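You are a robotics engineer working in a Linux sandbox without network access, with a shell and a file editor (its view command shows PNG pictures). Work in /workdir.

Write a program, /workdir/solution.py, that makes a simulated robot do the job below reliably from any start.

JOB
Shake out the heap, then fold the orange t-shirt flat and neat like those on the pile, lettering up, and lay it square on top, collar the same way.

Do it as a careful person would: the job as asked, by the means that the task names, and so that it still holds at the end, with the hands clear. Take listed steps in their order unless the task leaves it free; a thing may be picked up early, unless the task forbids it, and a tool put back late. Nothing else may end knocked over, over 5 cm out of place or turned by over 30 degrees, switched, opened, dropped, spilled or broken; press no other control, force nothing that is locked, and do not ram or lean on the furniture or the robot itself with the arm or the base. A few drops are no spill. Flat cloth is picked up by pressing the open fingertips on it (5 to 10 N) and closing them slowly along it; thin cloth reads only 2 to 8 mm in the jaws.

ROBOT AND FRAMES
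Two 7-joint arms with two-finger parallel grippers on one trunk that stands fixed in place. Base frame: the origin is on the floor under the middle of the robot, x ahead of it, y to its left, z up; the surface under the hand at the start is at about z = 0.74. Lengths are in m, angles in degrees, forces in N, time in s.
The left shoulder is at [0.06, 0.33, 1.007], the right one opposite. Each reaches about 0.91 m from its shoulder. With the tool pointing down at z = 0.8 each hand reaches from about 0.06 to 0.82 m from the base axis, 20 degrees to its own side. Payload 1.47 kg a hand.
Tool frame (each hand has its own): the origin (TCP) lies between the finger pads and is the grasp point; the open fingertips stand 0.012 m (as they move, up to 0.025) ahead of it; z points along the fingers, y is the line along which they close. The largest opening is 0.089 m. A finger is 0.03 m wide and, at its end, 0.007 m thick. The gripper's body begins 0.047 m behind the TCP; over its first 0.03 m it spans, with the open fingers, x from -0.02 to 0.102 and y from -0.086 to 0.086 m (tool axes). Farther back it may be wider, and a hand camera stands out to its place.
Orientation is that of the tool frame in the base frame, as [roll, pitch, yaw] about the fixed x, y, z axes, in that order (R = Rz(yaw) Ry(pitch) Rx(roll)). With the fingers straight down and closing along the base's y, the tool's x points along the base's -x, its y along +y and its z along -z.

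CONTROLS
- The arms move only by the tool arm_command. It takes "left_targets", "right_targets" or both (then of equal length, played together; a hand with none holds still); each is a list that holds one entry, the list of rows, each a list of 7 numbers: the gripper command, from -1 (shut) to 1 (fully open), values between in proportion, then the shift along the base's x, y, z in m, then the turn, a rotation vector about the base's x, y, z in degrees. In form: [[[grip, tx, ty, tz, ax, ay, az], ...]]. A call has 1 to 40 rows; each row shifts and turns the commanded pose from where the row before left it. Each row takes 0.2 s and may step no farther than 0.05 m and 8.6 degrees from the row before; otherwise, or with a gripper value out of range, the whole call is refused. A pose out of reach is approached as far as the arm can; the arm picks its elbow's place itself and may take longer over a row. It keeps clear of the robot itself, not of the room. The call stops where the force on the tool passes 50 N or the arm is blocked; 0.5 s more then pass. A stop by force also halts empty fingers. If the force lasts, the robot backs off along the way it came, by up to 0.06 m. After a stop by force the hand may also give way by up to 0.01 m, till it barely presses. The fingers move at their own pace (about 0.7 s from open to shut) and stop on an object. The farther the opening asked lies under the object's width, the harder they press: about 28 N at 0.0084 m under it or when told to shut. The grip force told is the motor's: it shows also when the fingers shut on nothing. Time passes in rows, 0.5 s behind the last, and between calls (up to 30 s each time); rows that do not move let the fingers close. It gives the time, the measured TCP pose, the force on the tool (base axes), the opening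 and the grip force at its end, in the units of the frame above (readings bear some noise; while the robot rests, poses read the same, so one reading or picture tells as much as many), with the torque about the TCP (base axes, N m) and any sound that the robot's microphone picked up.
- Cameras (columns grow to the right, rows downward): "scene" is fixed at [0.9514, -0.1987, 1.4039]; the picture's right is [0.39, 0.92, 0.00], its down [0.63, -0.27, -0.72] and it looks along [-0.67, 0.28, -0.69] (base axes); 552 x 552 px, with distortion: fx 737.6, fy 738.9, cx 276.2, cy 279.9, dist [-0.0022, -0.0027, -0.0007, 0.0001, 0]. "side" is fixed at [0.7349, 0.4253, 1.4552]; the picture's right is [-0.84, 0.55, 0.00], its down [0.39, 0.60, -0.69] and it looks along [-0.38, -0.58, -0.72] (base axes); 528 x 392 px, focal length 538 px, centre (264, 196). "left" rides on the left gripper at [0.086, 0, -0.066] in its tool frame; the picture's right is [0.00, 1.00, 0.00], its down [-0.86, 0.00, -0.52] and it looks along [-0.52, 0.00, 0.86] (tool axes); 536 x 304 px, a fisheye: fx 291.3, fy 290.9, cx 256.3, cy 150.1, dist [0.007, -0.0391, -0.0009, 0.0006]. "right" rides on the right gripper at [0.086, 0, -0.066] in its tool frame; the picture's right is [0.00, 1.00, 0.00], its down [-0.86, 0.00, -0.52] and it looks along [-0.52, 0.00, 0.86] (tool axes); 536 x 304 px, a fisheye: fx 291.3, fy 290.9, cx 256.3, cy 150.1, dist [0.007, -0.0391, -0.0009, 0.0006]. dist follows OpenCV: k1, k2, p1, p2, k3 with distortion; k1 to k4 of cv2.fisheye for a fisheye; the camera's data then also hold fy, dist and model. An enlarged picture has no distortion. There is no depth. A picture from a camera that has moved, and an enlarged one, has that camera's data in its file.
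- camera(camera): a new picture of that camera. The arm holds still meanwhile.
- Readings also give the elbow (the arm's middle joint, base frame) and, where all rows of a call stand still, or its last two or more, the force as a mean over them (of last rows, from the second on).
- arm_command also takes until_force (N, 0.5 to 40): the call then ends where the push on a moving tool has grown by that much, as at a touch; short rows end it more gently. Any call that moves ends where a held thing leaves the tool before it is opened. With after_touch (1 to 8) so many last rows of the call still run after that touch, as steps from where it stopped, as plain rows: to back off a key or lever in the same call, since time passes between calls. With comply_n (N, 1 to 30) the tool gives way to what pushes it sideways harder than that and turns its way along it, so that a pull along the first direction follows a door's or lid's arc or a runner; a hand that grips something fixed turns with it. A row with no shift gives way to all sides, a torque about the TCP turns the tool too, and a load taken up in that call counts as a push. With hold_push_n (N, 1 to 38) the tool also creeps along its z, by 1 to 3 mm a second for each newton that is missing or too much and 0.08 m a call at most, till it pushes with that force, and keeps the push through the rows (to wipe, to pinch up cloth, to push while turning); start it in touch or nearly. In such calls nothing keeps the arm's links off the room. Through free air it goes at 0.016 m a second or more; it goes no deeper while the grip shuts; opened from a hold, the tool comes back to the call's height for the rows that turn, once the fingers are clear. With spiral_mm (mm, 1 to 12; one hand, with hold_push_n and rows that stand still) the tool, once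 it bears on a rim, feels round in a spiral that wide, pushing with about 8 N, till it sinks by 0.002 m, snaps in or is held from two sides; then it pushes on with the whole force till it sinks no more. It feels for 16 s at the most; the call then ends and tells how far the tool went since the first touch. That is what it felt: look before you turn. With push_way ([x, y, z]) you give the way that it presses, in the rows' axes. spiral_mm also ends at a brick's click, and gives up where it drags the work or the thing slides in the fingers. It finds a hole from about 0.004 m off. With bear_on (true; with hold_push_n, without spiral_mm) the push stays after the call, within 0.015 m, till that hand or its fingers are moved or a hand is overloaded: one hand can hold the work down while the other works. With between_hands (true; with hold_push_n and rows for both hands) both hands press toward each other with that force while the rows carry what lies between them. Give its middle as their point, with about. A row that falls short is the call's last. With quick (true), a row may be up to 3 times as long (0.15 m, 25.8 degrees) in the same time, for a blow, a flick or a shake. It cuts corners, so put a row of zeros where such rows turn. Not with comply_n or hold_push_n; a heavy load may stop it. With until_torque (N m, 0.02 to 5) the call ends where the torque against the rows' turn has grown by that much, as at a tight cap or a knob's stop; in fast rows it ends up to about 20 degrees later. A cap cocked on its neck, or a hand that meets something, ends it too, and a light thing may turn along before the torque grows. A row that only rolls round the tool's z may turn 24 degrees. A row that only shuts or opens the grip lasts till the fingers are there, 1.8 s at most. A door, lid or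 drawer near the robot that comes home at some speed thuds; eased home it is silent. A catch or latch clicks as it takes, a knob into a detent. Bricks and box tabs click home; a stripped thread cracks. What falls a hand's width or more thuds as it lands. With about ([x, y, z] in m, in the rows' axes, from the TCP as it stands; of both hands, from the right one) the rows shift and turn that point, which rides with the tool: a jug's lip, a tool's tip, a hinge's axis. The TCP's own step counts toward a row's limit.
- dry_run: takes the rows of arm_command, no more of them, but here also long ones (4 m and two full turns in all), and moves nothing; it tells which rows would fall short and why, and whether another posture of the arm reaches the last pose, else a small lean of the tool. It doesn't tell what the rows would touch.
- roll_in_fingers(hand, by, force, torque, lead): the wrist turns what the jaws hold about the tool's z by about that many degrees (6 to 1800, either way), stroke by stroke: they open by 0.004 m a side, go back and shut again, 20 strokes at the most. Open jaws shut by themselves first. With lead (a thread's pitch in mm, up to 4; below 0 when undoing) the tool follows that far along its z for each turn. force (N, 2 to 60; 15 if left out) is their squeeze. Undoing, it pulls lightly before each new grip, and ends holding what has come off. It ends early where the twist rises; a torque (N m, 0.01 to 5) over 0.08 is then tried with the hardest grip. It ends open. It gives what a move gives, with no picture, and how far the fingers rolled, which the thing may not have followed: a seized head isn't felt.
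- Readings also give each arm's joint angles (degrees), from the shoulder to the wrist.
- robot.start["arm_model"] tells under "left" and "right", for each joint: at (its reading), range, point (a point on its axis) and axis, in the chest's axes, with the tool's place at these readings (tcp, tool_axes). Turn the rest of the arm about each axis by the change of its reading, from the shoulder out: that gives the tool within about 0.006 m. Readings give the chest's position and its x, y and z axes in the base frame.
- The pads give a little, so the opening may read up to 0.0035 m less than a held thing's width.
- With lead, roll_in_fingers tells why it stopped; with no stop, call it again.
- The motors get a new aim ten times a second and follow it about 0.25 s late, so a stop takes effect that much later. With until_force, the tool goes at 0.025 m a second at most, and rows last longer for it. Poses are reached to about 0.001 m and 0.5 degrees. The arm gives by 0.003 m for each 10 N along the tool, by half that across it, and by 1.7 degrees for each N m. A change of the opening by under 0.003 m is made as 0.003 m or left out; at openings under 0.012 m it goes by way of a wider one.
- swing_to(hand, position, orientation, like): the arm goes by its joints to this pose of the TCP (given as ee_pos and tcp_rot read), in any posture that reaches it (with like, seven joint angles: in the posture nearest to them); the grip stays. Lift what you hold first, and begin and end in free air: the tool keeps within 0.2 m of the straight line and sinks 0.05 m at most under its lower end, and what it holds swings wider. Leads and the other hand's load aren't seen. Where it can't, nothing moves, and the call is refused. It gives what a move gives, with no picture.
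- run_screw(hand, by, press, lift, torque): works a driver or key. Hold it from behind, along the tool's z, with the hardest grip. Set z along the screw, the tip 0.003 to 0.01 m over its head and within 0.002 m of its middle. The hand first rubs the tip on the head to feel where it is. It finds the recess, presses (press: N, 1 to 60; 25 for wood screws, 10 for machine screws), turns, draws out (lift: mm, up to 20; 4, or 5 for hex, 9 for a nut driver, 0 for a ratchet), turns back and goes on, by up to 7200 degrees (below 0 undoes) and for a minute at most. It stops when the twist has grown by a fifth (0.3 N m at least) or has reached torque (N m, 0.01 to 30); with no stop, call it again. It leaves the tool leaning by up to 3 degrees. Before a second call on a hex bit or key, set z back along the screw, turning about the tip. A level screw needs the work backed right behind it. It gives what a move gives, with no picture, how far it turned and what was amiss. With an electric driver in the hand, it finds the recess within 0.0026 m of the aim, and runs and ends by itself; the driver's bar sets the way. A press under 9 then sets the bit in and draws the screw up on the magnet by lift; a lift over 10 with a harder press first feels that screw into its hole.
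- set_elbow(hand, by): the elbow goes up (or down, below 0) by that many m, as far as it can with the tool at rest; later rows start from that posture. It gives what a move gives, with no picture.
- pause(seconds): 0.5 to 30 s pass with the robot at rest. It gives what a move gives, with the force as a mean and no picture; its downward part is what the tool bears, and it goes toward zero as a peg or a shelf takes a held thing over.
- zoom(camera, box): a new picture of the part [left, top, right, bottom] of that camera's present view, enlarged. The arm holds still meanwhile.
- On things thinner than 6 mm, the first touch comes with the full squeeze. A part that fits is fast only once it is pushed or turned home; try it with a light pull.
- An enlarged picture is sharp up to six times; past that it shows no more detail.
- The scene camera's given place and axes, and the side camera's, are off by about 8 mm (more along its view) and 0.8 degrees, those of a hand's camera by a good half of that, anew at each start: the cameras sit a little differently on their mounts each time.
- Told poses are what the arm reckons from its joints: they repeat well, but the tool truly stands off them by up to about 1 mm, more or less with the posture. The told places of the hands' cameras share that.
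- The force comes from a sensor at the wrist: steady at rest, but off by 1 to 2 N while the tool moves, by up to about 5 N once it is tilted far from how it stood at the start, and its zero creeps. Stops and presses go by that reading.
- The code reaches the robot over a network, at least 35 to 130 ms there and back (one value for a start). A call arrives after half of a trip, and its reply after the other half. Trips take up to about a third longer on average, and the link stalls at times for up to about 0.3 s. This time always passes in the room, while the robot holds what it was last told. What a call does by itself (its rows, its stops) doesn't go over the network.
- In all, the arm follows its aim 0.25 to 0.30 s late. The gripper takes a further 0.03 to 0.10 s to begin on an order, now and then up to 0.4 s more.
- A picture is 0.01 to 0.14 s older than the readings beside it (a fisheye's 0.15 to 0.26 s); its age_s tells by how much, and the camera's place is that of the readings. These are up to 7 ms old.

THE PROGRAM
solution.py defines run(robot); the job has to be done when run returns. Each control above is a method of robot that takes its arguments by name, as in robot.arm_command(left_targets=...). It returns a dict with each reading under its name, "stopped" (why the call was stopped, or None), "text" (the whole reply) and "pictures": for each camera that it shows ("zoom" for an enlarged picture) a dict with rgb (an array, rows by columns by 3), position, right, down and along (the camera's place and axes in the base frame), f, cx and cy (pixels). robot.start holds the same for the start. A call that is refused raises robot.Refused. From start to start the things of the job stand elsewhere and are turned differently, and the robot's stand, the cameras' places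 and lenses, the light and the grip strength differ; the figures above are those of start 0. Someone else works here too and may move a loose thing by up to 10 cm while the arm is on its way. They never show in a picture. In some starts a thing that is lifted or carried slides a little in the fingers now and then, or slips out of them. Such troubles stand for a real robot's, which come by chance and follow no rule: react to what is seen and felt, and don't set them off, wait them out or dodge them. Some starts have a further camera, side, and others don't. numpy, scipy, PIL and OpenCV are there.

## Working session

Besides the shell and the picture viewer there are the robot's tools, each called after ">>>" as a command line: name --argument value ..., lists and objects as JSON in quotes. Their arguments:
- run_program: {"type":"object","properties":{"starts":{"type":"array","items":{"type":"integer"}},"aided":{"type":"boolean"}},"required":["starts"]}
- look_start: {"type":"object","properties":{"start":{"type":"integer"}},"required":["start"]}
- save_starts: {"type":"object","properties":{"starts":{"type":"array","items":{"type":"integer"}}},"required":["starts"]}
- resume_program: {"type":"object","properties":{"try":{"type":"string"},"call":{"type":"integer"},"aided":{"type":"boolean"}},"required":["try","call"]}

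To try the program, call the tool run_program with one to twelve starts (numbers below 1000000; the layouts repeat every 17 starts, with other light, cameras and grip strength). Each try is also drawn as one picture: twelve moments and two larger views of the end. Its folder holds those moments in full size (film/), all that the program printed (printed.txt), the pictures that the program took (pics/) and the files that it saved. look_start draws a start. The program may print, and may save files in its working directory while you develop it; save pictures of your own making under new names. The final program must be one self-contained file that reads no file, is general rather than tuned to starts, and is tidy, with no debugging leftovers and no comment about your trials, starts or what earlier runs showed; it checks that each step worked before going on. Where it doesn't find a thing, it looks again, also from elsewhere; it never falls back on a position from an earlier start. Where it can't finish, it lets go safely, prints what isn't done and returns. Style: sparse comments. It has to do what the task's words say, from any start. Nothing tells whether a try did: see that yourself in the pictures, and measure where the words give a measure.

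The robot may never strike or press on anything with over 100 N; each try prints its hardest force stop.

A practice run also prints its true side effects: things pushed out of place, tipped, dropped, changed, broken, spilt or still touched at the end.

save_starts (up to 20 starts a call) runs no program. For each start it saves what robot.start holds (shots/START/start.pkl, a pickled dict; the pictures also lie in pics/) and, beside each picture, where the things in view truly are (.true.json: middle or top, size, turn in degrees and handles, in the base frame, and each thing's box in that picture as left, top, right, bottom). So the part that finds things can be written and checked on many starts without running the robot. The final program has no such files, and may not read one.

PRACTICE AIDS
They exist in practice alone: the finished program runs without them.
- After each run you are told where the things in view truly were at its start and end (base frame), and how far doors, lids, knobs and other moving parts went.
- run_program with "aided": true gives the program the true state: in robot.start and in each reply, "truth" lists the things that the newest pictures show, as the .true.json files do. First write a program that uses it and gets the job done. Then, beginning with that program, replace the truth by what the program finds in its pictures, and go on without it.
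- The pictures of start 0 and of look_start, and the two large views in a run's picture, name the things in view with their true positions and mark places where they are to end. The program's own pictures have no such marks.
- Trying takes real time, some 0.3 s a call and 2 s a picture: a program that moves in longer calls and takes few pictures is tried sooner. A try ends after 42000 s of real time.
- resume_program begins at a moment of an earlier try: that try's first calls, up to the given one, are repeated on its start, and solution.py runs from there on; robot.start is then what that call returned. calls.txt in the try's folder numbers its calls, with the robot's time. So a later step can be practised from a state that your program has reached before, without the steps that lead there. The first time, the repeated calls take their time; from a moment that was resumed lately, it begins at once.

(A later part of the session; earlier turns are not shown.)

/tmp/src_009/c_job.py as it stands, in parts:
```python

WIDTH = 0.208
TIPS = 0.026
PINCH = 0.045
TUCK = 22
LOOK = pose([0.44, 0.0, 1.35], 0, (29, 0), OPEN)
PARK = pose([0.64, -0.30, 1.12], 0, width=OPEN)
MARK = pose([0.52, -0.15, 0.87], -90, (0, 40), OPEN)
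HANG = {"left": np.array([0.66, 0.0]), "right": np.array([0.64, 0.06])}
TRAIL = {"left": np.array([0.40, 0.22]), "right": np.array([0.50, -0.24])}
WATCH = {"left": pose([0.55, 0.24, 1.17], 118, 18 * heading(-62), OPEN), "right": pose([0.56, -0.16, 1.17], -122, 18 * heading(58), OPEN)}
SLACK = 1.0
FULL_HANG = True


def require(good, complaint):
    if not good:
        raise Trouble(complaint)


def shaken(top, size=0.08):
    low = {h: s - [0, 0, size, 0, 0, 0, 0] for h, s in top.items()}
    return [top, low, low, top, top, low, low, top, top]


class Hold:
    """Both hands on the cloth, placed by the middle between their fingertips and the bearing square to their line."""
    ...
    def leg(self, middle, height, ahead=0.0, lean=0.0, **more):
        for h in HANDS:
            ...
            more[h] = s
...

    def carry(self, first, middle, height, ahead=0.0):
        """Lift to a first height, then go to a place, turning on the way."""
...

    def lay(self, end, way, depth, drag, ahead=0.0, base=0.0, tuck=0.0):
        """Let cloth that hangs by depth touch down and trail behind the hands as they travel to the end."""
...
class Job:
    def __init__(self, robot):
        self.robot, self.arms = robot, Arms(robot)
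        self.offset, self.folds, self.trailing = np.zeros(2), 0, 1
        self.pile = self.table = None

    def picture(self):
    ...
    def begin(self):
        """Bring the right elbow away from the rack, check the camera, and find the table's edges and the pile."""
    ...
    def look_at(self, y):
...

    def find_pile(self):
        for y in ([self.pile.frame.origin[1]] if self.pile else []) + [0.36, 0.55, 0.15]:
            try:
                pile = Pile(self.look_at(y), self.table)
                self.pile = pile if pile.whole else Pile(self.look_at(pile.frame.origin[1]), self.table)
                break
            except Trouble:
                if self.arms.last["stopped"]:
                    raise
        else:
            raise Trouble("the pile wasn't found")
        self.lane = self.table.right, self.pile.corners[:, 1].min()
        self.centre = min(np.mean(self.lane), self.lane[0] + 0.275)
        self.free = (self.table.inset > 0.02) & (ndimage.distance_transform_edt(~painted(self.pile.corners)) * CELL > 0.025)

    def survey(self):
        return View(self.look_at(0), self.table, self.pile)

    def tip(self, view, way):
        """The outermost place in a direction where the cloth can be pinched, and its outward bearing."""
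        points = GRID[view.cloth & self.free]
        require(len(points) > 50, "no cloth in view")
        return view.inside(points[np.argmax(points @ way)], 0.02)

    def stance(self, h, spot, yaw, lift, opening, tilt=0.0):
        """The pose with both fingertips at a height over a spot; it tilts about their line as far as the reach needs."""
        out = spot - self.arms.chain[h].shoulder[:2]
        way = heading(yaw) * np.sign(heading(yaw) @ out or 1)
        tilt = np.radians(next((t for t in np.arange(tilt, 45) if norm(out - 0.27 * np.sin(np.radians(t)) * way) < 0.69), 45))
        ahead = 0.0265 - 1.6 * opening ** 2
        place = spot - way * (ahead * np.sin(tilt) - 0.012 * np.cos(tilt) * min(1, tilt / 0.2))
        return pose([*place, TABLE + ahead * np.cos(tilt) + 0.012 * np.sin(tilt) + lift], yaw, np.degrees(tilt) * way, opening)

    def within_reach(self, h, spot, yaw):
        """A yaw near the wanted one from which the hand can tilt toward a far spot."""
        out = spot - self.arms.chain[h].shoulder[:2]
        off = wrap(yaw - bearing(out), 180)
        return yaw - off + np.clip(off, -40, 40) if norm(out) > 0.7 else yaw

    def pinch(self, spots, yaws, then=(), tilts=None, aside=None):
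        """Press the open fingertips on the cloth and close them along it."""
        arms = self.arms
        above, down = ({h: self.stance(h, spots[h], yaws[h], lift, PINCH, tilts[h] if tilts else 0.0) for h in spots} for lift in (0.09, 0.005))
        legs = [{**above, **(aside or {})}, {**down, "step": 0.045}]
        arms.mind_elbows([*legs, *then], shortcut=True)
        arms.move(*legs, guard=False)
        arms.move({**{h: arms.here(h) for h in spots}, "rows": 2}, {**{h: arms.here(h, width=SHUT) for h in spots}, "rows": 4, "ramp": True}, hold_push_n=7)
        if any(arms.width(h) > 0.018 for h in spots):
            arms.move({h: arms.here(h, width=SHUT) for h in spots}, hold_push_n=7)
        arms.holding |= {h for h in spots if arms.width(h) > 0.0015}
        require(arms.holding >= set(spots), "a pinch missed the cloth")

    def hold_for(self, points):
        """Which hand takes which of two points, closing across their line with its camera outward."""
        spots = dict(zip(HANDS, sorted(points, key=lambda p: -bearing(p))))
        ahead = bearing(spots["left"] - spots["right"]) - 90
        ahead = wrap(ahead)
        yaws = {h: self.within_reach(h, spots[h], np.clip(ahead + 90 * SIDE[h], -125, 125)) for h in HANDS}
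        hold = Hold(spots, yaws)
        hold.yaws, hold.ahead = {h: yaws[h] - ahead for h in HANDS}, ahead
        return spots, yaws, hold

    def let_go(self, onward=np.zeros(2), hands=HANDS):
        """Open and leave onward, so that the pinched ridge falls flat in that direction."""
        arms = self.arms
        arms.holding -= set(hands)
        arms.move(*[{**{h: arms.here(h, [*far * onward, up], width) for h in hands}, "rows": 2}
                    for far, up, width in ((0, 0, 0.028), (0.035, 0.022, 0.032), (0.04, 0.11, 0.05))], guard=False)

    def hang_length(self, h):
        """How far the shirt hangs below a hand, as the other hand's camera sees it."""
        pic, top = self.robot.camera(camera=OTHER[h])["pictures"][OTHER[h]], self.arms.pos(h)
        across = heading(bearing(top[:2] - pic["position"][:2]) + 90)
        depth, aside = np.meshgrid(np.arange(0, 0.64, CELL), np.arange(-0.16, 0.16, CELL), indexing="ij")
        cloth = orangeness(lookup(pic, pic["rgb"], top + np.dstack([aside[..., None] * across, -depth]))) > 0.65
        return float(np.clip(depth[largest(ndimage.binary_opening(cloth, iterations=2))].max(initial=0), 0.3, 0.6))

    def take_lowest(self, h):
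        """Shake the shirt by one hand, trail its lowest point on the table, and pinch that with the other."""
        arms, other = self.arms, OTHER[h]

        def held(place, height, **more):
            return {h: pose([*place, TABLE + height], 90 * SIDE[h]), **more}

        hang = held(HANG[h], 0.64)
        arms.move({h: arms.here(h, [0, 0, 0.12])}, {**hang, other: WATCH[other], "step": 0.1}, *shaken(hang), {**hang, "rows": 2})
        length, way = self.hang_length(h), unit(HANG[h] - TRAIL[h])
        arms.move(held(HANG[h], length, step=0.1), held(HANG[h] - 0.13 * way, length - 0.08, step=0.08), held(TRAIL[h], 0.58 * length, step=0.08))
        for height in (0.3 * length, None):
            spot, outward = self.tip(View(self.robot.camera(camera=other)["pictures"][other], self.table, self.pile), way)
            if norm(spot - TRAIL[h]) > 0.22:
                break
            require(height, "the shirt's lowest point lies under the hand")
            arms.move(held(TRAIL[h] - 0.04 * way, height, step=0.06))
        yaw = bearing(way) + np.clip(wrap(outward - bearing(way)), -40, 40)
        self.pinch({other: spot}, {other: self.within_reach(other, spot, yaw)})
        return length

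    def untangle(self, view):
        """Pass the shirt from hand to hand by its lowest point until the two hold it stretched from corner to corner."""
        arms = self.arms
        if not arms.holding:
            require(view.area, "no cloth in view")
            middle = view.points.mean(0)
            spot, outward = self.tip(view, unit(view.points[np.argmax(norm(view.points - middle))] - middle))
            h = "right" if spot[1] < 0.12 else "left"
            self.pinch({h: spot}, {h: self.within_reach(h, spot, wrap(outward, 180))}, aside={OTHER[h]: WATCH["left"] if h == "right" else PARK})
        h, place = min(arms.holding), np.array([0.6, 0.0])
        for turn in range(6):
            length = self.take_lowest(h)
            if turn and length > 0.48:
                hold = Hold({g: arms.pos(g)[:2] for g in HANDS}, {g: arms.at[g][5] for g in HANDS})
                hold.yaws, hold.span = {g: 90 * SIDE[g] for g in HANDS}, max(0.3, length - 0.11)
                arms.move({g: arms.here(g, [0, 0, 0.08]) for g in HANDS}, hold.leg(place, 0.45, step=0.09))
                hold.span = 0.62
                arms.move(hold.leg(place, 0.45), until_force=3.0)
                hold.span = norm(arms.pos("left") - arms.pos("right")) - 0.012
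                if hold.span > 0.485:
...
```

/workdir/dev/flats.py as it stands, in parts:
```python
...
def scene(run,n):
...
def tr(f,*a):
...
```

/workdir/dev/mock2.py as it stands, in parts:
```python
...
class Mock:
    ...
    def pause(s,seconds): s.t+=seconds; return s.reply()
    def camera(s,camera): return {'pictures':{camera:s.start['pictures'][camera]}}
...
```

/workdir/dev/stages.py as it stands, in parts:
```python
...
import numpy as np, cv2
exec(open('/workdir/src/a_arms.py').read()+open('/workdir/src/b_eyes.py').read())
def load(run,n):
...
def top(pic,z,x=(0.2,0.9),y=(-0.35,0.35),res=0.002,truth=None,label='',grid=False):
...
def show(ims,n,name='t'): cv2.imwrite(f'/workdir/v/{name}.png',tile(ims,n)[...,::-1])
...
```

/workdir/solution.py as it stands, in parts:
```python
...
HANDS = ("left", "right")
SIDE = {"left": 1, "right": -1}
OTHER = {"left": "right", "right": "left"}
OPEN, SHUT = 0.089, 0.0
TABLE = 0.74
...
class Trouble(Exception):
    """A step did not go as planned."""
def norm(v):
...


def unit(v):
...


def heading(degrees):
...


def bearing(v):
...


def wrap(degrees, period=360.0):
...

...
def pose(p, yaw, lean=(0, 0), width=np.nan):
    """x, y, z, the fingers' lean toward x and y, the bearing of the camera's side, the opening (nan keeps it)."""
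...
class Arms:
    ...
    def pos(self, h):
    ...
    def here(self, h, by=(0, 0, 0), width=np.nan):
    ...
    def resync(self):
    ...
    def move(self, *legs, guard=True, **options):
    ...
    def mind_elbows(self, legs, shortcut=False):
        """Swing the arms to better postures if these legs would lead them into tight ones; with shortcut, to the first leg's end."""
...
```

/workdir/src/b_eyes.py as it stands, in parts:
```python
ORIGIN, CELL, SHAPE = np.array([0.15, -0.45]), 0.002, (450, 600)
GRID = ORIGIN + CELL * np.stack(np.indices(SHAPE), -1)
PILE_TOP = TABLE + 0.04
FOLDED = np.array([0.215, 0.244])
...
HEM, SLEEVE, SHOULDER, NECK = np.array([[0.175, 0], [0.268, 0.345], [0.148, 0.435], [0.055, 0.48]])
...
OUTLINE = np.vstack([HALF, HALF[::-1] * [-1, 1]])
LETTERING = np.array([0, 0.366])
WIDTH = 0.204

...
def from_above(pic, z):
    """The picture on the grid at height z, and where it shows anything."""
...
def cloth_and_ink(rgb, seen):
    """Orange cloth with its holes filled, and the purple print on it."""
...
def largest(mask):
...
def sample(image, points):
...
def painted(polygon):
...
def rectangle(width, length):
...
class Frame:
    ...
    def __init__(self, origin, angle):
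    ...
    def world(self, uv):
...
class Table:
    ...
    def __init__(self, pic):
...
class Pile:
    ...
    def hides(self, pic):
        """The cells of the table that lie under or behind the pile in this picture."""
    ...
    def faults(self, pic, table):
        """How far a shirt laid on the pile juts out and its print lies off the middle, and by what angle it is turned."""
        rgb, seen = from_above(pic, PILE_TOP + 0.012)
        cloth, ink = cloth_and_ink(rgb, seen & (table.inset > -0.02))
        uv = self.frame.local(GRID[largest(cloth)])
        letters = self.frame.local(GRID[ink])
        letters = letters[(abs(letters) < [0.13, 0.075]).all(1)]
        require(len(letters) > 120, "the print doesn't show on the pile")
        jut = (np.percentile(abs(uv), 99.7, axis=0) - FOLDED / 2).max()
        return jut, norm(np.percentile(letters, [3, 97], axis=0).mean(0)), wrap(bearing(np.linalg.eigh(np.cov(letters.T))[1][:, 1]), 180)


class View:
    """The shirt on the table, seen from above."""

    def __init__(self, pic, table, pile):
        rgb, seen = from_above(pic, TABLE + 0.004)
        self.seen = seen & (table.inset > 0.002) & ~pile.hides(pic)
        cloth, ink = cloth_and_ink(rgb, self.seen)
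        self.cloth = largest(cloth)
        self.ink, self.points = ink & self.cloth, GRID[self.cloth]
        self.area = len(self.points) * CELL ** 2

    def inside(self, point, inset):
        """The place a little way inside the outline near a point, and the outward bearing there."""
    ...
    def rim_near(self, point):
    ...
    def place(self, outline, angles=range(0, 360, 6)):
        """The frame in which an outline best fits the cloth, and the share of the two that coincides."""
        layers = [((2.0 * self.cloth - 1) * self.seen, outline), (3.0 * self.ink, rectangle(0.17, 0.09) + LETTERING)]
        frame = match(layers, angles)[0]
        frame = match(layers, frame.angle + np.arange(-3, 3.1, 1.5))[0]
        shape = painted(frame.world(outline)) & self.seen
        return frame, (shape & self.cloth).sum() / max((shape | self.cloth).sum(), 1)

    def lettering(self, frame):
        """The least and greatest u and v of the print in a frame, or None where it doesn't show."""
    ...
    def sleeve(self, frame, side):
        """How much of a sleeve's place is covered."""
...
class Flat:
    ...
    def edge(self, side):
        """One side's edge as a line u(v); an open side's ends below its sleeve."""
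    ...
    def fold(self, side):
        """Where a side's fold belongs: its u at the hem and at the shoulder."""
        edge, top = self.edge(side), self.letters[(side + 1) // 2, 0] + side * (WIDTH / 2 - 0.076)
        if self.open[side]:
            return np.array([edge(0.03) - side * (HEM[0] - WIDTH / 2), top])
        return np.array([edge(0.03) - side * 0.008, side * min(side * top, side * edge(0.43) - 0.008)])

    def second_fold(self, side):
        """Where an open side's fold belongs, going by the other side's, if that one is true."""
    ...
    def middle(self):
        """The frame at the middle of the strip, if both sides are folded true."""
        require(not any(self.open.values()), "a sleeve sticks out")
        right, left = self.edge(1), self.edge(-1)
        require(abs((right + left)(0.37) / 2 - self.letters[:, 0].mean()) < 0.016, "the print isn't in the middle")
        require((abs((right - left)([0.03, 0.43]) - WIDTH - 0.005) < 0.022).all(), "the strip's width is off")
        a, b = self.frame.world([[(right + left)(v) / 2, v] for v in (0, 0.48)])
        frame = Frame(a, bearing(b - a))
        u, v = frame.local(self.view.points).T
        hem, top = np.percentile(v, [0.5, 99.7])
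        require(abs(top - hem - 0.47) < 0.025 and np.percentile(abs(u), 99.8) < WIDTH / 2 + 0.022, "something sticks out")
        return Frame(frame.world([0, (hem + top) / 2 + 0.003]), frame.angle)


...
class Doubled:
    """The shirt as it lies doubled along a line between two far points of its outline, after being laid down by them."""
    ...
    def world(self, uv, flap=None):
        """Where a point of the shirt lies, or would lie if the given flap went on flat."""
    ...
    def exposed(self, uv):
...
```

```bash
cd /workdir; python3 - <<'EOF'
p='/workdir/src/b_eyes.py'; s=open(p).read()
s=s.replace('LETTERING = np.array([0, 0.366])\nWIDTH = 0.204','LETTERING = np.array([0, 0.338])\nWIDTH = 0.206')
s=s.replace('rectangle(0.17, 0.09) + LETTERING','rectangle(0.16, 0.09) + LETTERING')
s=s.replace('side * (WIDTH / 2 - 0.076)','side * (WIDTH / 2 - 0.0715)')
s=s.replace('''        return np.array([edge(0.03) - side * 0.008, side * min(side * top, side * edge(0.43) - 0.008)])''','''        return edge(np.array([0.03, 0.43])) - side * 0.016''')
s=s.replace('''        jut = (np.percentile(abs(uv), 99.7, axis=0) - FOLDED / 2).max()
        return jut, norm(np.percentile(letters, [3, 97], axis=0).mean(0)), wrap(bearing(np.linalg.eigh(np.cov(letters.T))[1][:, 1]), 180)''','''        jut = (np.percentile(abs(uv), 99.9, axis=0) - FOLDED / 2).max()
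        off = norm(np.percentile(letters, [1.5, 98.5], axis=0).mean(0) - [0, -0.02])
        return jut, off, abs(wrap(bearing(np.linalg.eigh(np.cov(letters.T))[1][:, 1]), 180))''')
s=s.replace('''        require((abs((right - left)([0.03, 0.43]) - WIDTH - 0.005) < 0.022).all(), "the strip's width is off")''','''        require((abs((right - left)([0.03, 0.43]) - WIDTH - 0.003) < 0.022).all(), "the strip's width is off")''')
open(p,'w').write(s)

p='/workdir/src/c_job.py'; s=open(p).read()
s=s.replace('''WIDTH = 0.208
TIPS = 0.026
PINCH = 0.045
TUCK = 22
''','''TIPS = 0.026
PINCH = 0.046
GRIP, GATHER, PRESS, CLOSING = 0.06, 0.088, 7, 4
PATIENCE = 620
''')
s=s.replace('''SLACK = 1.0
FULL_HANG = True


def require(good, complaint):
    if not good:
        raise Trouble(complaint)
''','''

def possible(check, *arguments):
    try:
        return check(*arguments)
    except Trouble:
        return None
''')
s=s.replace('''        self.offset, self.folds, self.trailing = np.zeros(2), 0, 1
        self.pile = self.table = None
''','''        self.offset, self.folds, self.setbacks = np.zeros(2), 0, 0
        self.pile = self.table = None
''')
old=s[s.index('    def find_pile(self):'):s.index('    def survey(self):')]
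s=s.replace(old,'''    def find_pile(self, shirt=np.zeros(SHAPE, bool)):
        for y in ([self.pile.frame.origin[1]] if self.pile else []) + [0.36, 0.55, 0.15]:
            pile = possible(Pile, self.look_at(y), self.table, shirt)
            if pile and not pile.whole:
                pile = possible(Pile, self.look_at(pile.frame.origin[1]), self.table, shirt)
            if pile:
                break
        require(pile, "the pile wasn't found")
        self.pile = pile
        self.centre = self.table.right + min((pile.corners[:, 1].min() - self.table.right) / 2, 0.275)
        self.free = (self.table.inset > 0.02) & (ndimage.distance_transform_edt(~painted(pile.corners)) * CELL > 0.025)

''')
old=s[s.index('    def tip(self, view, way):'):s.index('    def hold_for(self, points):')]
s=s.replace(old,'''    def tip(self, view, way):
        """The outermost place in a direction where the cloth can be pinched, and its outward bearing."""
        points = GRID[view.cloth & self.free]
        require(len(points) > 50, "no cloth in view")
        return view.inside(points[np.argmax(points @ way)], 0.02)

    def stance(self, h, spot, yaw, lift, opening, tilt=0.0):
        """The pose with both fingertips at a height over a spot; it tilts about their line as far as the reach needs."""
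        out = spot - self.arms.chain[h].shoulder[:2]
        way = heading(yaw) * np.sign(heading(yaw) @ out or 1)
        tilt = np.radians(min(np.arange(tilt, 46), key=lambda t: max(norm(out - 0.27 * np.sin(np.radians(t)) * way), 0.69)))
        ahead = 0.0265 - 1.6 * opening ** 2
        place = spot - way * (ahead * np.sin(tilt) - 0.012 * np.cos(tilt) * min(1, tilt / 0.2))
        return pose([*place, TABLE + ahead * np.cos(tilt) + 0.012 * np.sin(tilt) + lift], yaw, np.degrees(tilt) * way, opening)

    def within_reach(self, h, spot, yaw):
        """A yaw near the wanted one from which the hand can tilt toward a far spot."""
        out = spot - self.arms.chain[h].shoulder[:2]
        off = wrap(yaw - bearing(out), 180)
        return yaw - off + np.clip(off, -40, 40) if norm(out) > 0.69 else yaw

    def pinch(self, spots, yaws, then=(), tilts=None, aside=None, opening=PINCH, height=0.005, press=7, closing=4):
        """Press the open fingertips on the cloth and close them along it."""
        arms = self.arms
        above, down = ({h: self.stance(h, spots[h], yaws[h], height + lift, opening, tilts[h] if tilts else 0.0) for h in spots} for lift in (0.085, 0))
        legs = [{**above, **(aside or {})}, {**down, "step": 0.045}]
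        arms.mind_elbows([*legs, *then], shortcut=True)
        arms.move(*legs, guard=False)
        arms.move({**{h: arms.here(h) for h in spots}, "rows": 2}, {**{h: arms.here(h, NUDGE, SHUT) for h in spots}, "rows": closing, "ramp": True}, hold_push_n=press)
        if any(arms.width(h) > 0.018 for h in spots):
            arms.move({h: arms.here(h, width=SHUT) for h in spots}, hold_push_n=press)
        arms.holding |= {h for h in spots if arms.width(h) > 0.0015}
        require(arms.holding >= set(spots), "a pinch missed the cloth")

''')
s=s.replace('PATIENCE = 620\n','PATIENCE = 620\nNUDGE = (0, 0, 0)\n')
old=s[s.index('    def let_go(self'):s.index('    def hang_length(self, h):')]
s=s.replace(old,'''    def let_go(self, onward=np.zeros(2), hands=HANDS):
        """Open and leave onward, so that the pinched ridge falls flat in that direction."""
        arms = self.arms
        arms.holding -= set(hands)
        arms.move(*[{**{h: arms.here(h, [*far * onward, up], width) for h in hands}, "rows": 2}
                    for far, up, width in ((0, 0, 0.028), (0.035, 0.022, 0.032), (0.04, 0.11, 0.05))], guard=False)

''')
old=s[s.index('    def take_lowest(self, h):'):]
s=s.replace(old,'''    def take_lowest(self, h):
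        """Shake the shirt by one hand, trail its lowest point on the table, and pinch that with the other."""
        arms, other = self.arms, OTHER[h]

        def held(place, height, **more):
            return {h: pose([*place, TABLE + height], 90 * SIDE[h]), **more}

        hang = held(HANG[h], 0.64)
        arms.move({h: arms.here(h, [0, 0, 0.12])}, {**hang, other: WATCH[other], "step": 0.1}, *shaken(hang), {**hang, "rows": 2})
        length, way = self.hang_length(h), unit(HANG[h] - TRAIL[h])
        height = np.clip(length - 0.29, 0.09, 0.29)
        arms.move(held(HANG[h], length, step=0.1), held(HANG[h] - 0.13 * way, length - 0.08, step=0.08), held(TRAIL[h], height, step=0.08))
        pic = self.robot.camera(camera=other)["pictures"][other]
        spot, outward = self.tip(View(pic, self.table, self.pile, (GRID - TRAIL[h]) @ way > 0.08), way)
        away = TRAIL[h] - way * np.clip(0.24 - norm(spot - TRAIL[h]), 0, 0.05)
        require(norm(spot - away) > 0.19, "the shirt's lowest point lies under the hand")
        yaw = bearing(way) + np.clip(wrap(outward - bearing(way)), -40, 40)
        self.pinch({other: spot}, {other: self.within_reach(other, spot, yaw)}, aside=held(away, height - norm(away - TRAIL[h])), height=0.007)
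        return length

    def pick_up(self, view):
        """Pinch the shirt by its outermost tip, or by its middle if it lies on the pile."""
        points, height = GRID[view.cloth & self.free], 0.012
        if len(points) > 600:
            middle = view.points.mean(0)
            way = bearing(points[np.argmax(norm(points - middle))] - middle)
            spot, yaw = self.tip(view, heading(way + 100 * self.setbacks))
        else:
            require(self.on_pile, "the shirt isn't in view")
            spot, yaw, height = self.pile.frame.world([0.06, 0.06]), 90, PILE_TOP - TABLE + 0.018
        h = "right" if spot[1] < 0.12 else "left"
        aside = {OTHER[h]: WATCH["left"] if h == "right" else PARK}
        self.pinch({h: spot}, {h: self.within_reach(h, spot, wrap(yaw, 180))}, aside=aside, opening=0.056, height=height)

    def untangle(self):
        """Pass the shirt from hand to hand by its lowest point until the two hold it stretched from corner to corner."""
        arms, place = self.arms, np.array([0.6, 0.0])
        h = min(arms.holding)
        for turn in range(6):
            length = self.take_lowest(h)
            if length > (0.54 if turn < 3 else 0.5):
                hold = Hold({g: arms.pos(g)[:2] for g in HANDS}, {g: arms.at[g][5] for g in HANDS})
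                hold.yaws, hold.span = {g: 90 * SIDE[g] for g in HANDS}, length - 0.11
                arms.move({g: arms.here(g, [0, 0, 0.08]) for g in HANDS}, hold.leg(place, 0.45, step=0.09))
                hold.span = 0.62
                arms.move(hold.leg(place, 0.45), until_force=3.0)
                hold.span = norm(arms.pos("left") - arms.pos("right")) - 0.012
                if hold.span > min(0.535, 0.565 - 0.015 * turn):
                    return hold
                hold.span -= 0.1
                arms.move(hold.leg(place, 0.45))
            arms.holding.discard(h)
            arms.move({h: arms.here(h, width=OPEN), "rows": 2}, {h: arms.here(h, [0, 0.03 * SIDE[h], 0.06])}, guard=False)
            h = OTHER[h]
        raise Trouble("the shirt stays tangled")

    def lay_doubled(self, hold):
        """Lay the stretched shirt down, doubled as it hangs, and spread it by the hem and shoulder of one side."""
        end = np.array([0.74, max(self.centre, self.table.right + hold.span / 2)])
        legs = shaken(hold.leg(np.array([0.55, end[1]]), 0.45)) + hold.lay(end, 1, 0.33, 0.08)[:-1]
        hold.span -= 0.06
        self.arms.move(*legs, hold.leg(end, 0.05, step=0.04))
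        self.let_go()
        view = self.survey()
        doubled = Doubled(view, end)
        require(doubled.miss < 0.018, "the shirt's corners can't be made out")

        def find(uv):
            place = doubled.world(uv)
            if min(norm(uv - p) for p in doubled.held) < 0.06:
                near = GRID[view.cloth & self.free & (abs(GRID[..., 0] - end[0]) < 0.045)]
                return view.inside(near[np.argmax(near[:, 1] * np.sign(place[1] - end[1]))], 0.02)[0] if len(near) else None
            if doubled.exposed(uv):
                return view.inside(view.rim_near(place), 0.022)[0]

        for side in (-1, 1):
            corners = HEM * [side, 1], SHOULDER * [side, 1]
            points, flap = [find(uv) for uv in corners], doubled.flap(corners[side < 0])
            if all(p is not None and sample(self.free, p) for p in points):
                printed = (norm(GRID[view.ink] - doubled.world(LETTERING)) < 0.08).sum() > 60
                return self.spread(points, doubled.world(np.array([0, 0.3]), flap), printed == (doubled.flap(LETTERING) == flap))
        raise Trouble("the shirt's corners are covered")

    def spread(self, points, body, face_up):
        """Hang the shirt by the hem and shoulder of one side, shake it, and lay it flat across the table with its print up."""
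        spots, yaws, hold = self.hold_for(points)
        beyond = (body - hold.middle) @ heading(hold.ahead) > 0
        way = -1 if beyond == face_up else 1
        y = self.centre + (-0.01 if spots["left"] is points[1] else 0.01)
        lift = hold.leg(hold.middle, 0.08, hold.ahead)
        hold.span, place = 0.385, np.array([0.55, y])
        rise = [lift, *hold.carry(0.2, place, 0.48)[1:]]
        end = np.array([0.71 if way > 0 else 0.38, y])
        self.pinch(spots, yaws, rise + hold.lay(end, way, 0.41, 0.08, tuck=14))
        self.arms.move(*rise)
        hold.span = 0.46
        self.arms.move(hold.leg(place, 0.48), until_force=2.5)
        hold.span = norm(self.arms.pos("left") - self.arms.pos("right")) - 0.015
        self.arms.move(*shaken(hold.leg(place, 0.5)), *hold.lay(end, way, 0.41, 0.08, tuck=14))
        self.let_go(way * heading(0))

    def clear_side(self, view):
        """For a shirt that lies roughly open, what it takes to spread it again by its clearer side."""
        frame, overlap = view.place(OUTLINE)
        options = []
        for side in (1, -1):
            corners = frame.world([HEM * [side, 1], SHOULDER * [side, 1]])
            near = view.points[norm(view.points - corners[0]) < 0.08]
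            if len(near):
                found = [near[np.argmax(near @ unit(corners[0] - frame.world([side * 0.1, 0.075])))], view.rim_near(corners[1])]
                points = [view.inside(found[0], 0.028)[0], view.inside(found[1], 0.02)[0]]
                if sample(self.free, points).all():
                    options.append((norm(found - corners).sum() + 0.06 * (1 - view.sleeve(frame, side)), points))
        miss, points = min(options, key=lambda option: option[0], default=(1, None))
        require(overlap > 0.6 and miss < 0.11, "neither side is clear")
        return points, frame.world([0, 0.24]), view.lettering(frame) is not None

    def fold_grips(self, flat, side, second):
        """The places to pinch at the hem and shoulder for a side's fold, and how far their middle is from the shirt's."""
        ends = flat.ends(flat.second_fold(side) - side * 0.008 if second else flat.fold(side) + side * 0.003)
        up, insets = unit(ends[1] - ends[0]), np.arange(0.024, 0.06, 0.004)[:, None]
        lines = [line[sample(self.free, line)] for line in (ends[0] + insets * up, ends[1] - insets * up)]
        require(all(map(len, lines)), "the shirt lies over an edge")
        points = [line[0] for line in lines]
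        return points, (points[0] + points[1] - ends[0] - ends[1]) / 2 - 0.01 * up

    def fold_side(self, points, aside, way, second):
        """Lift the shirt along a fold line and lay it down again so that the side and sleeve end up beneath.

        For the first fold the whole shirt hangs, which also opens its other side; for the second it stays on the table.
        """
        spots, yaws, hold = self.hold_for(points)
        ahead = hold.ahead * second
        legs = [hold.leg(hold.middle - way * 0.015 * heading(hold.ahead), 0.04, hold.ahead)]
        if second:
            legs += hold.lay(hold.middle, way, 0.16, 0.015, ahead, tuck=22)
        else:
            legs += hold.lay(np.array([0.545 + 0.105 * way, self.centre + aside[1]]), way, 0.365, 0.06, tuck=22)
        self.pinch(spots, yaws, legs)
        self.arms.move(*legs)
        self.let_go(way * heading(ahead))
        self.folds = 1 + second

    def stack(self, frame, view):
        """Lift the strip by its middle, so that it hangs folded in half, and lay it on the pile.

        The hands pinch well inside its edges and through all layers, which keeps the sides from swinging open.
        """
        self.find_pile(ndimage.binary_dilation(view.cloth, iterations=3))
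        spots, ahead, pile = {h: frame.world([-SIDE[h] * GRIP, 0]) for h in HANDS}, wrap(frame.angle), self.pile.frame
        near = min(HANDS, key=lambda h: spots[h][0])
        yaws = dict.fromkeys(HANDS, ahead - 90 * np.sign(ahead))
        yaws["right"] += np.clip(10 - pile.angle, 0, 36) * (ahead > 0) * YAW_OFFSET
        hold = Hold(spots, yaws)
        hold.ahead, hold.yaws, hold.splay[near] = ahead, {h: yaws[h] - ahead for h in HANDS}, SPLAY
        spots[near] = spots[near] - 0.01 * heading(yaws[near])
        ridge = GATHER / 2 - 0.007
        spare = 0.885 - norm(pile.world([GRIP, 0.115]) - self.arms.chain["right"].shoulder[:2])
        legs = hold.lay(pile.world([0, ridge - FOLDED[1] / 2 - 0.003]), -1, 0.24 - ridge, np.clip(spare, 0, 0.035), pile.angle, PILE_TOP - TABLE + 0.004)
        legs = hold.carry(0.26, pile.world([0.03, 0.06]), 0.29, pile.angle) + legs
        self.pinch(spots, yaws, legs, hold.splay, opening=GATHER, height=0.007, press=PRESS, closing=CLOSING)
        self.arms.move(*legs)
        self.on_pile = True
        self.let_go(-1.4 * pile.axes[1])
        jut, off, angle = self.pile.faults(self.look_at(pile.origin[1]), self.table)
        require(jut < 0.02 and off < 0.02 and angle < 7, "the shirt doesn't lie neat and square on the pile")
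        require(self.survey().area < 0.004, "there is still cloth beside the pile")

    def fold_on(self, view, folds):
        """Make the next fold, if the shirt lies fit for one."""
        flat = possible(Flat, view) if view.area > 0.085 else None
        if not flat:
            return False
        frame = possible(flat.middle) if folds == 2 else None
        if frame:
            self.stack(frame, view)
            self.done = True
            return True
        for second in (True, False)[folds != 1:]:
            for side in sorted((1, -1), key=lambda side: not flat.open[side]):
                grips = possible(self.fold_grips, flat, side, second) if flat.open[side] or folds == 2 else None
                if grips:
                    self.fold_side(*grips, np.sign(side * flat.frame.axes[0, 0]), second)
                    return True
        return False

    def advance(self):
        """Take the next step that the shirt's state calls for."""
        folds, self.folds = self.folds, 0
        if not self.arms.holding:
            view = self.survey()
            self.tries += 1
            if self.tries < 9:
                if self.fold_on(view, folds):
                    return
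                clear = possible(self.clear_side, view) if view.area > 0.1 else None
                if clear:
                    return self.spread(*clear)
            self.pick_up(view)
        self.tries, self.on_pile = 0, False
        self.lay_doubled(self.untangle())

    def recover(self):
        """After trouble, keep at most one hand on the cloth, and only if the shirt is off the table already."""
        arms = self.arms
        arms.last = self.robot.pause(seconds=0.8)
        arms.resync()
        self.setbacks += 1
        keep = [h for h in HANDS if h in arms.holding and arms.width(h) > 0.0015 and arms.pos(h)[2] > TABLE + 0.12][:self.setbacks % 3 > 0]
        if arms.holding or any(arms.pos(h)[2] < TABLE + 0.12 for h in HANDS):
            self.let_go(hands=[h for h in HANDS if h not in keep])


def run(robot):
    job = Job(robot)
    job.begin()
    while not job.done and job.arms.last["clock"] < PATIENCE:
        try:
            job.advance()
        except Trouble as trouble:
            job.recover()
    print("The shirt lies folded on the pile." if job.done else "Not done")
''')
s=s.replace('''        self.offset, self.folds, self.setbacks = np.zeros(2), 0, 0
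''','''        self.offset, self.folds, self.tries, self.setbacks = np.zeros(2), 0, 0, 0
        self.done = self.on_pile = False
''')
s=s.replace('NUDGE = (0, 0, 0)\n','NUDGE = (0, 0, 0)\nSPLAY, YAW_OFFSET = 30, 1\n')
open(p,'w').write(s)

p='/workdir/src/b_eyes.py'; s=open(p).read()
s=s.replace('''    def __init__(self, pic, table, pile):
        rgb, seen = from_above(pic, TABLE + 0.004)
        self.seen = seen & (table.inset > 0.002) & ~pile.hides(pic)
        cloth, ink = cloth_and_ink(rgb, self.seen)
        self.cloth = largest(cloth)''','''    def __init__(self, pic, table, pile, within=True):
        rgb, seen = from_above(pic, TABLE + 0.004)
        self.seen = seen & (table.inset > 0.002) & ~pile.hides(pic)
        cloth, ink = cloth_and_ink(rgb, self.seen)
        self.cloth = largest(cloth & within)''')
open(p,'w').write(s)
EOF
sed -i 's/traced(Job, .*/traced(Job, *[n for n in "begin find_pile pinch take_lowest pick_up untangle lay_doubled spread clear_side fold_grips fold_side stack recover".split() if hasattr(Job, n)])/; s/^traced(View, .*/traced(View, "lettering")\ntraced(Flat, "__init__", "edge", "fold", "second_fold", "ends", "middle")\ntraced(Pile, "faults")/' src/z_dev.py
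dev/build.sh z_dev.py; python3 -c "
import solution"; cat > /tmp/a.py <<'EOF'
import sys; sys.path.insert(0,'/workdir/dev')
from flats import *
exec(open('/workdir/src/c_job.py').read())
ims=[]
for n,ks in ((4,(110,46,64)),(5,(117,71)),(2,(55,)),(11,(110,101)),(0,(46,))):
    calls,pics,table,pile=scene('009',n)
    job=Job.__new__(Job); job.free=(table.inset > 0.02) & (ndimage.distance_transform_edt(~painted(pile.corners)) * CELL > 0.025)
    for k,p,t in pics:
        if k not in ks: continue
        v=View(p,table,pile); c=tr(job.clear_side,v)
        im,to=top(p,0.744,res=0.0022,truth=t,label=f's{n} c{k} {v.area:.3f}')
        fr,ov=v.place(OUTLINE); cv2.polylines(im,[np.array([to(q) for q in fr.world(OUTLINE)])],True,(0,255,255),1)
        print(n,k,round(ov,2),c)
        if not isinstance(c,str):
            for q in c[0]: cv2.drawMarker(im,to(q),(0,0,255),0,10,2)
        f=tr(Flat,v)
        if not isinstance(f,str):
            for s in (1,-1):
                g=tr(job.fold_grips,f,s,False); print('   ',s,f.open[s],g)
                if not isinstance(g,str):
                    for q in g[0]: cv2.drawMarker(im,to(q),(255,0,255),1,10,2)
        ims.append(im)
show(ims,5)
EOF
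python3 /tmp/a.py
```

```text
4 46 0.84 ([array([ 0.65648869, -0.18807618]), array([0.59851249, 0.20276755])], array([0.494, 0.008]), True)
    1 True ([array([ 0.61558081, -0.19330466]), array([0.56729767, 0.2098141 ])], array([ 0.00118924, -0.00992903]))
    -1 False ([array([ 0.37437532, -0.24368083]), array([0.37222244, 0.19131384])], array([ 4.94914277e-05, -9.99987753e-03]))
4 64 0.57 neither side is clear
    1 False ([array([ 0.6340061 , -0.24331792]), array([0.6492098 , 0.18341133])], array([-0.00035606, -0.00999366]))
    -1 False ([array([ 0.44869754, -0.24347518]), array([0.4583064 , 0.17941567])], array([-0.00022716, -0.00999742]))
4 110 0.71 neither side is clear
    1 False ([array([ 0.72288558, -0.24399717]), array([0.72504571, 0.1499969 ])], array([-5.48254308e-05, -9.99984971e-03]))
    -1 True the shirt isn't smooth
5 71 0.68 neither side is clear
    1 False ([array([ 0.61377402, -0.21190971]), array([0.57356109, 0.19912791])], array([ 0.00097368, -0.00995248]))
    -1 False ([array([ 0.37433888, -0.24509222]), array([0.38949087, 0.16562839])], array([-0.00036866, -0.0099932 ]))
5 117 0.76 neither side is clear
    1 True the shirt isn't smooth
    -1 False an edge isn't straight
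2 55 0.67 ([array([ 0.59089762, -0.19359648]), array([0.54298109, 0.22822342])], array([0.422, 0.014]), True)
    1 False ([array([ 0.59865845, -0.19348453]), array([0.5799893 , 0.22309735])], array([ 0.0004477 , -0.00998997]))
    -1 False ([array([ 0.36179895, -0.21199419]), array([0.38922649, 0.19508287])], array([-0.00067224, -0.00997738]))
11 101 0.82 ([array([0.66162009, 0.12517325]), array([ 0.6374175 , -0.25311427])], array([ 0.512, -0.082]), True)
    1 False ([array([0.38413502, 0.13394114]), array([ 0.38137063, -0.24904888])], array([7.21774572e-05, 9.99973952e-03]))
    -1 True ([array([0.61927818, 0.12913003]), array([ 0.59090777, -0.26785753])], array([0.00071282, 0.00997456]))
11 110 0.6 neither side is clear
    1 False ([array([0.3855687 , 0.15382143]), array([ 0.39153194, -0.24913445])], array([-0.00014797,  0.00999891]))
    -1 False ([array([0.61164536, 0.13137783]), array([ 0.58012397, -0.27540271])], array([0.00077258, 0.00997011]))
0 46 0.0 neither side is clear
```

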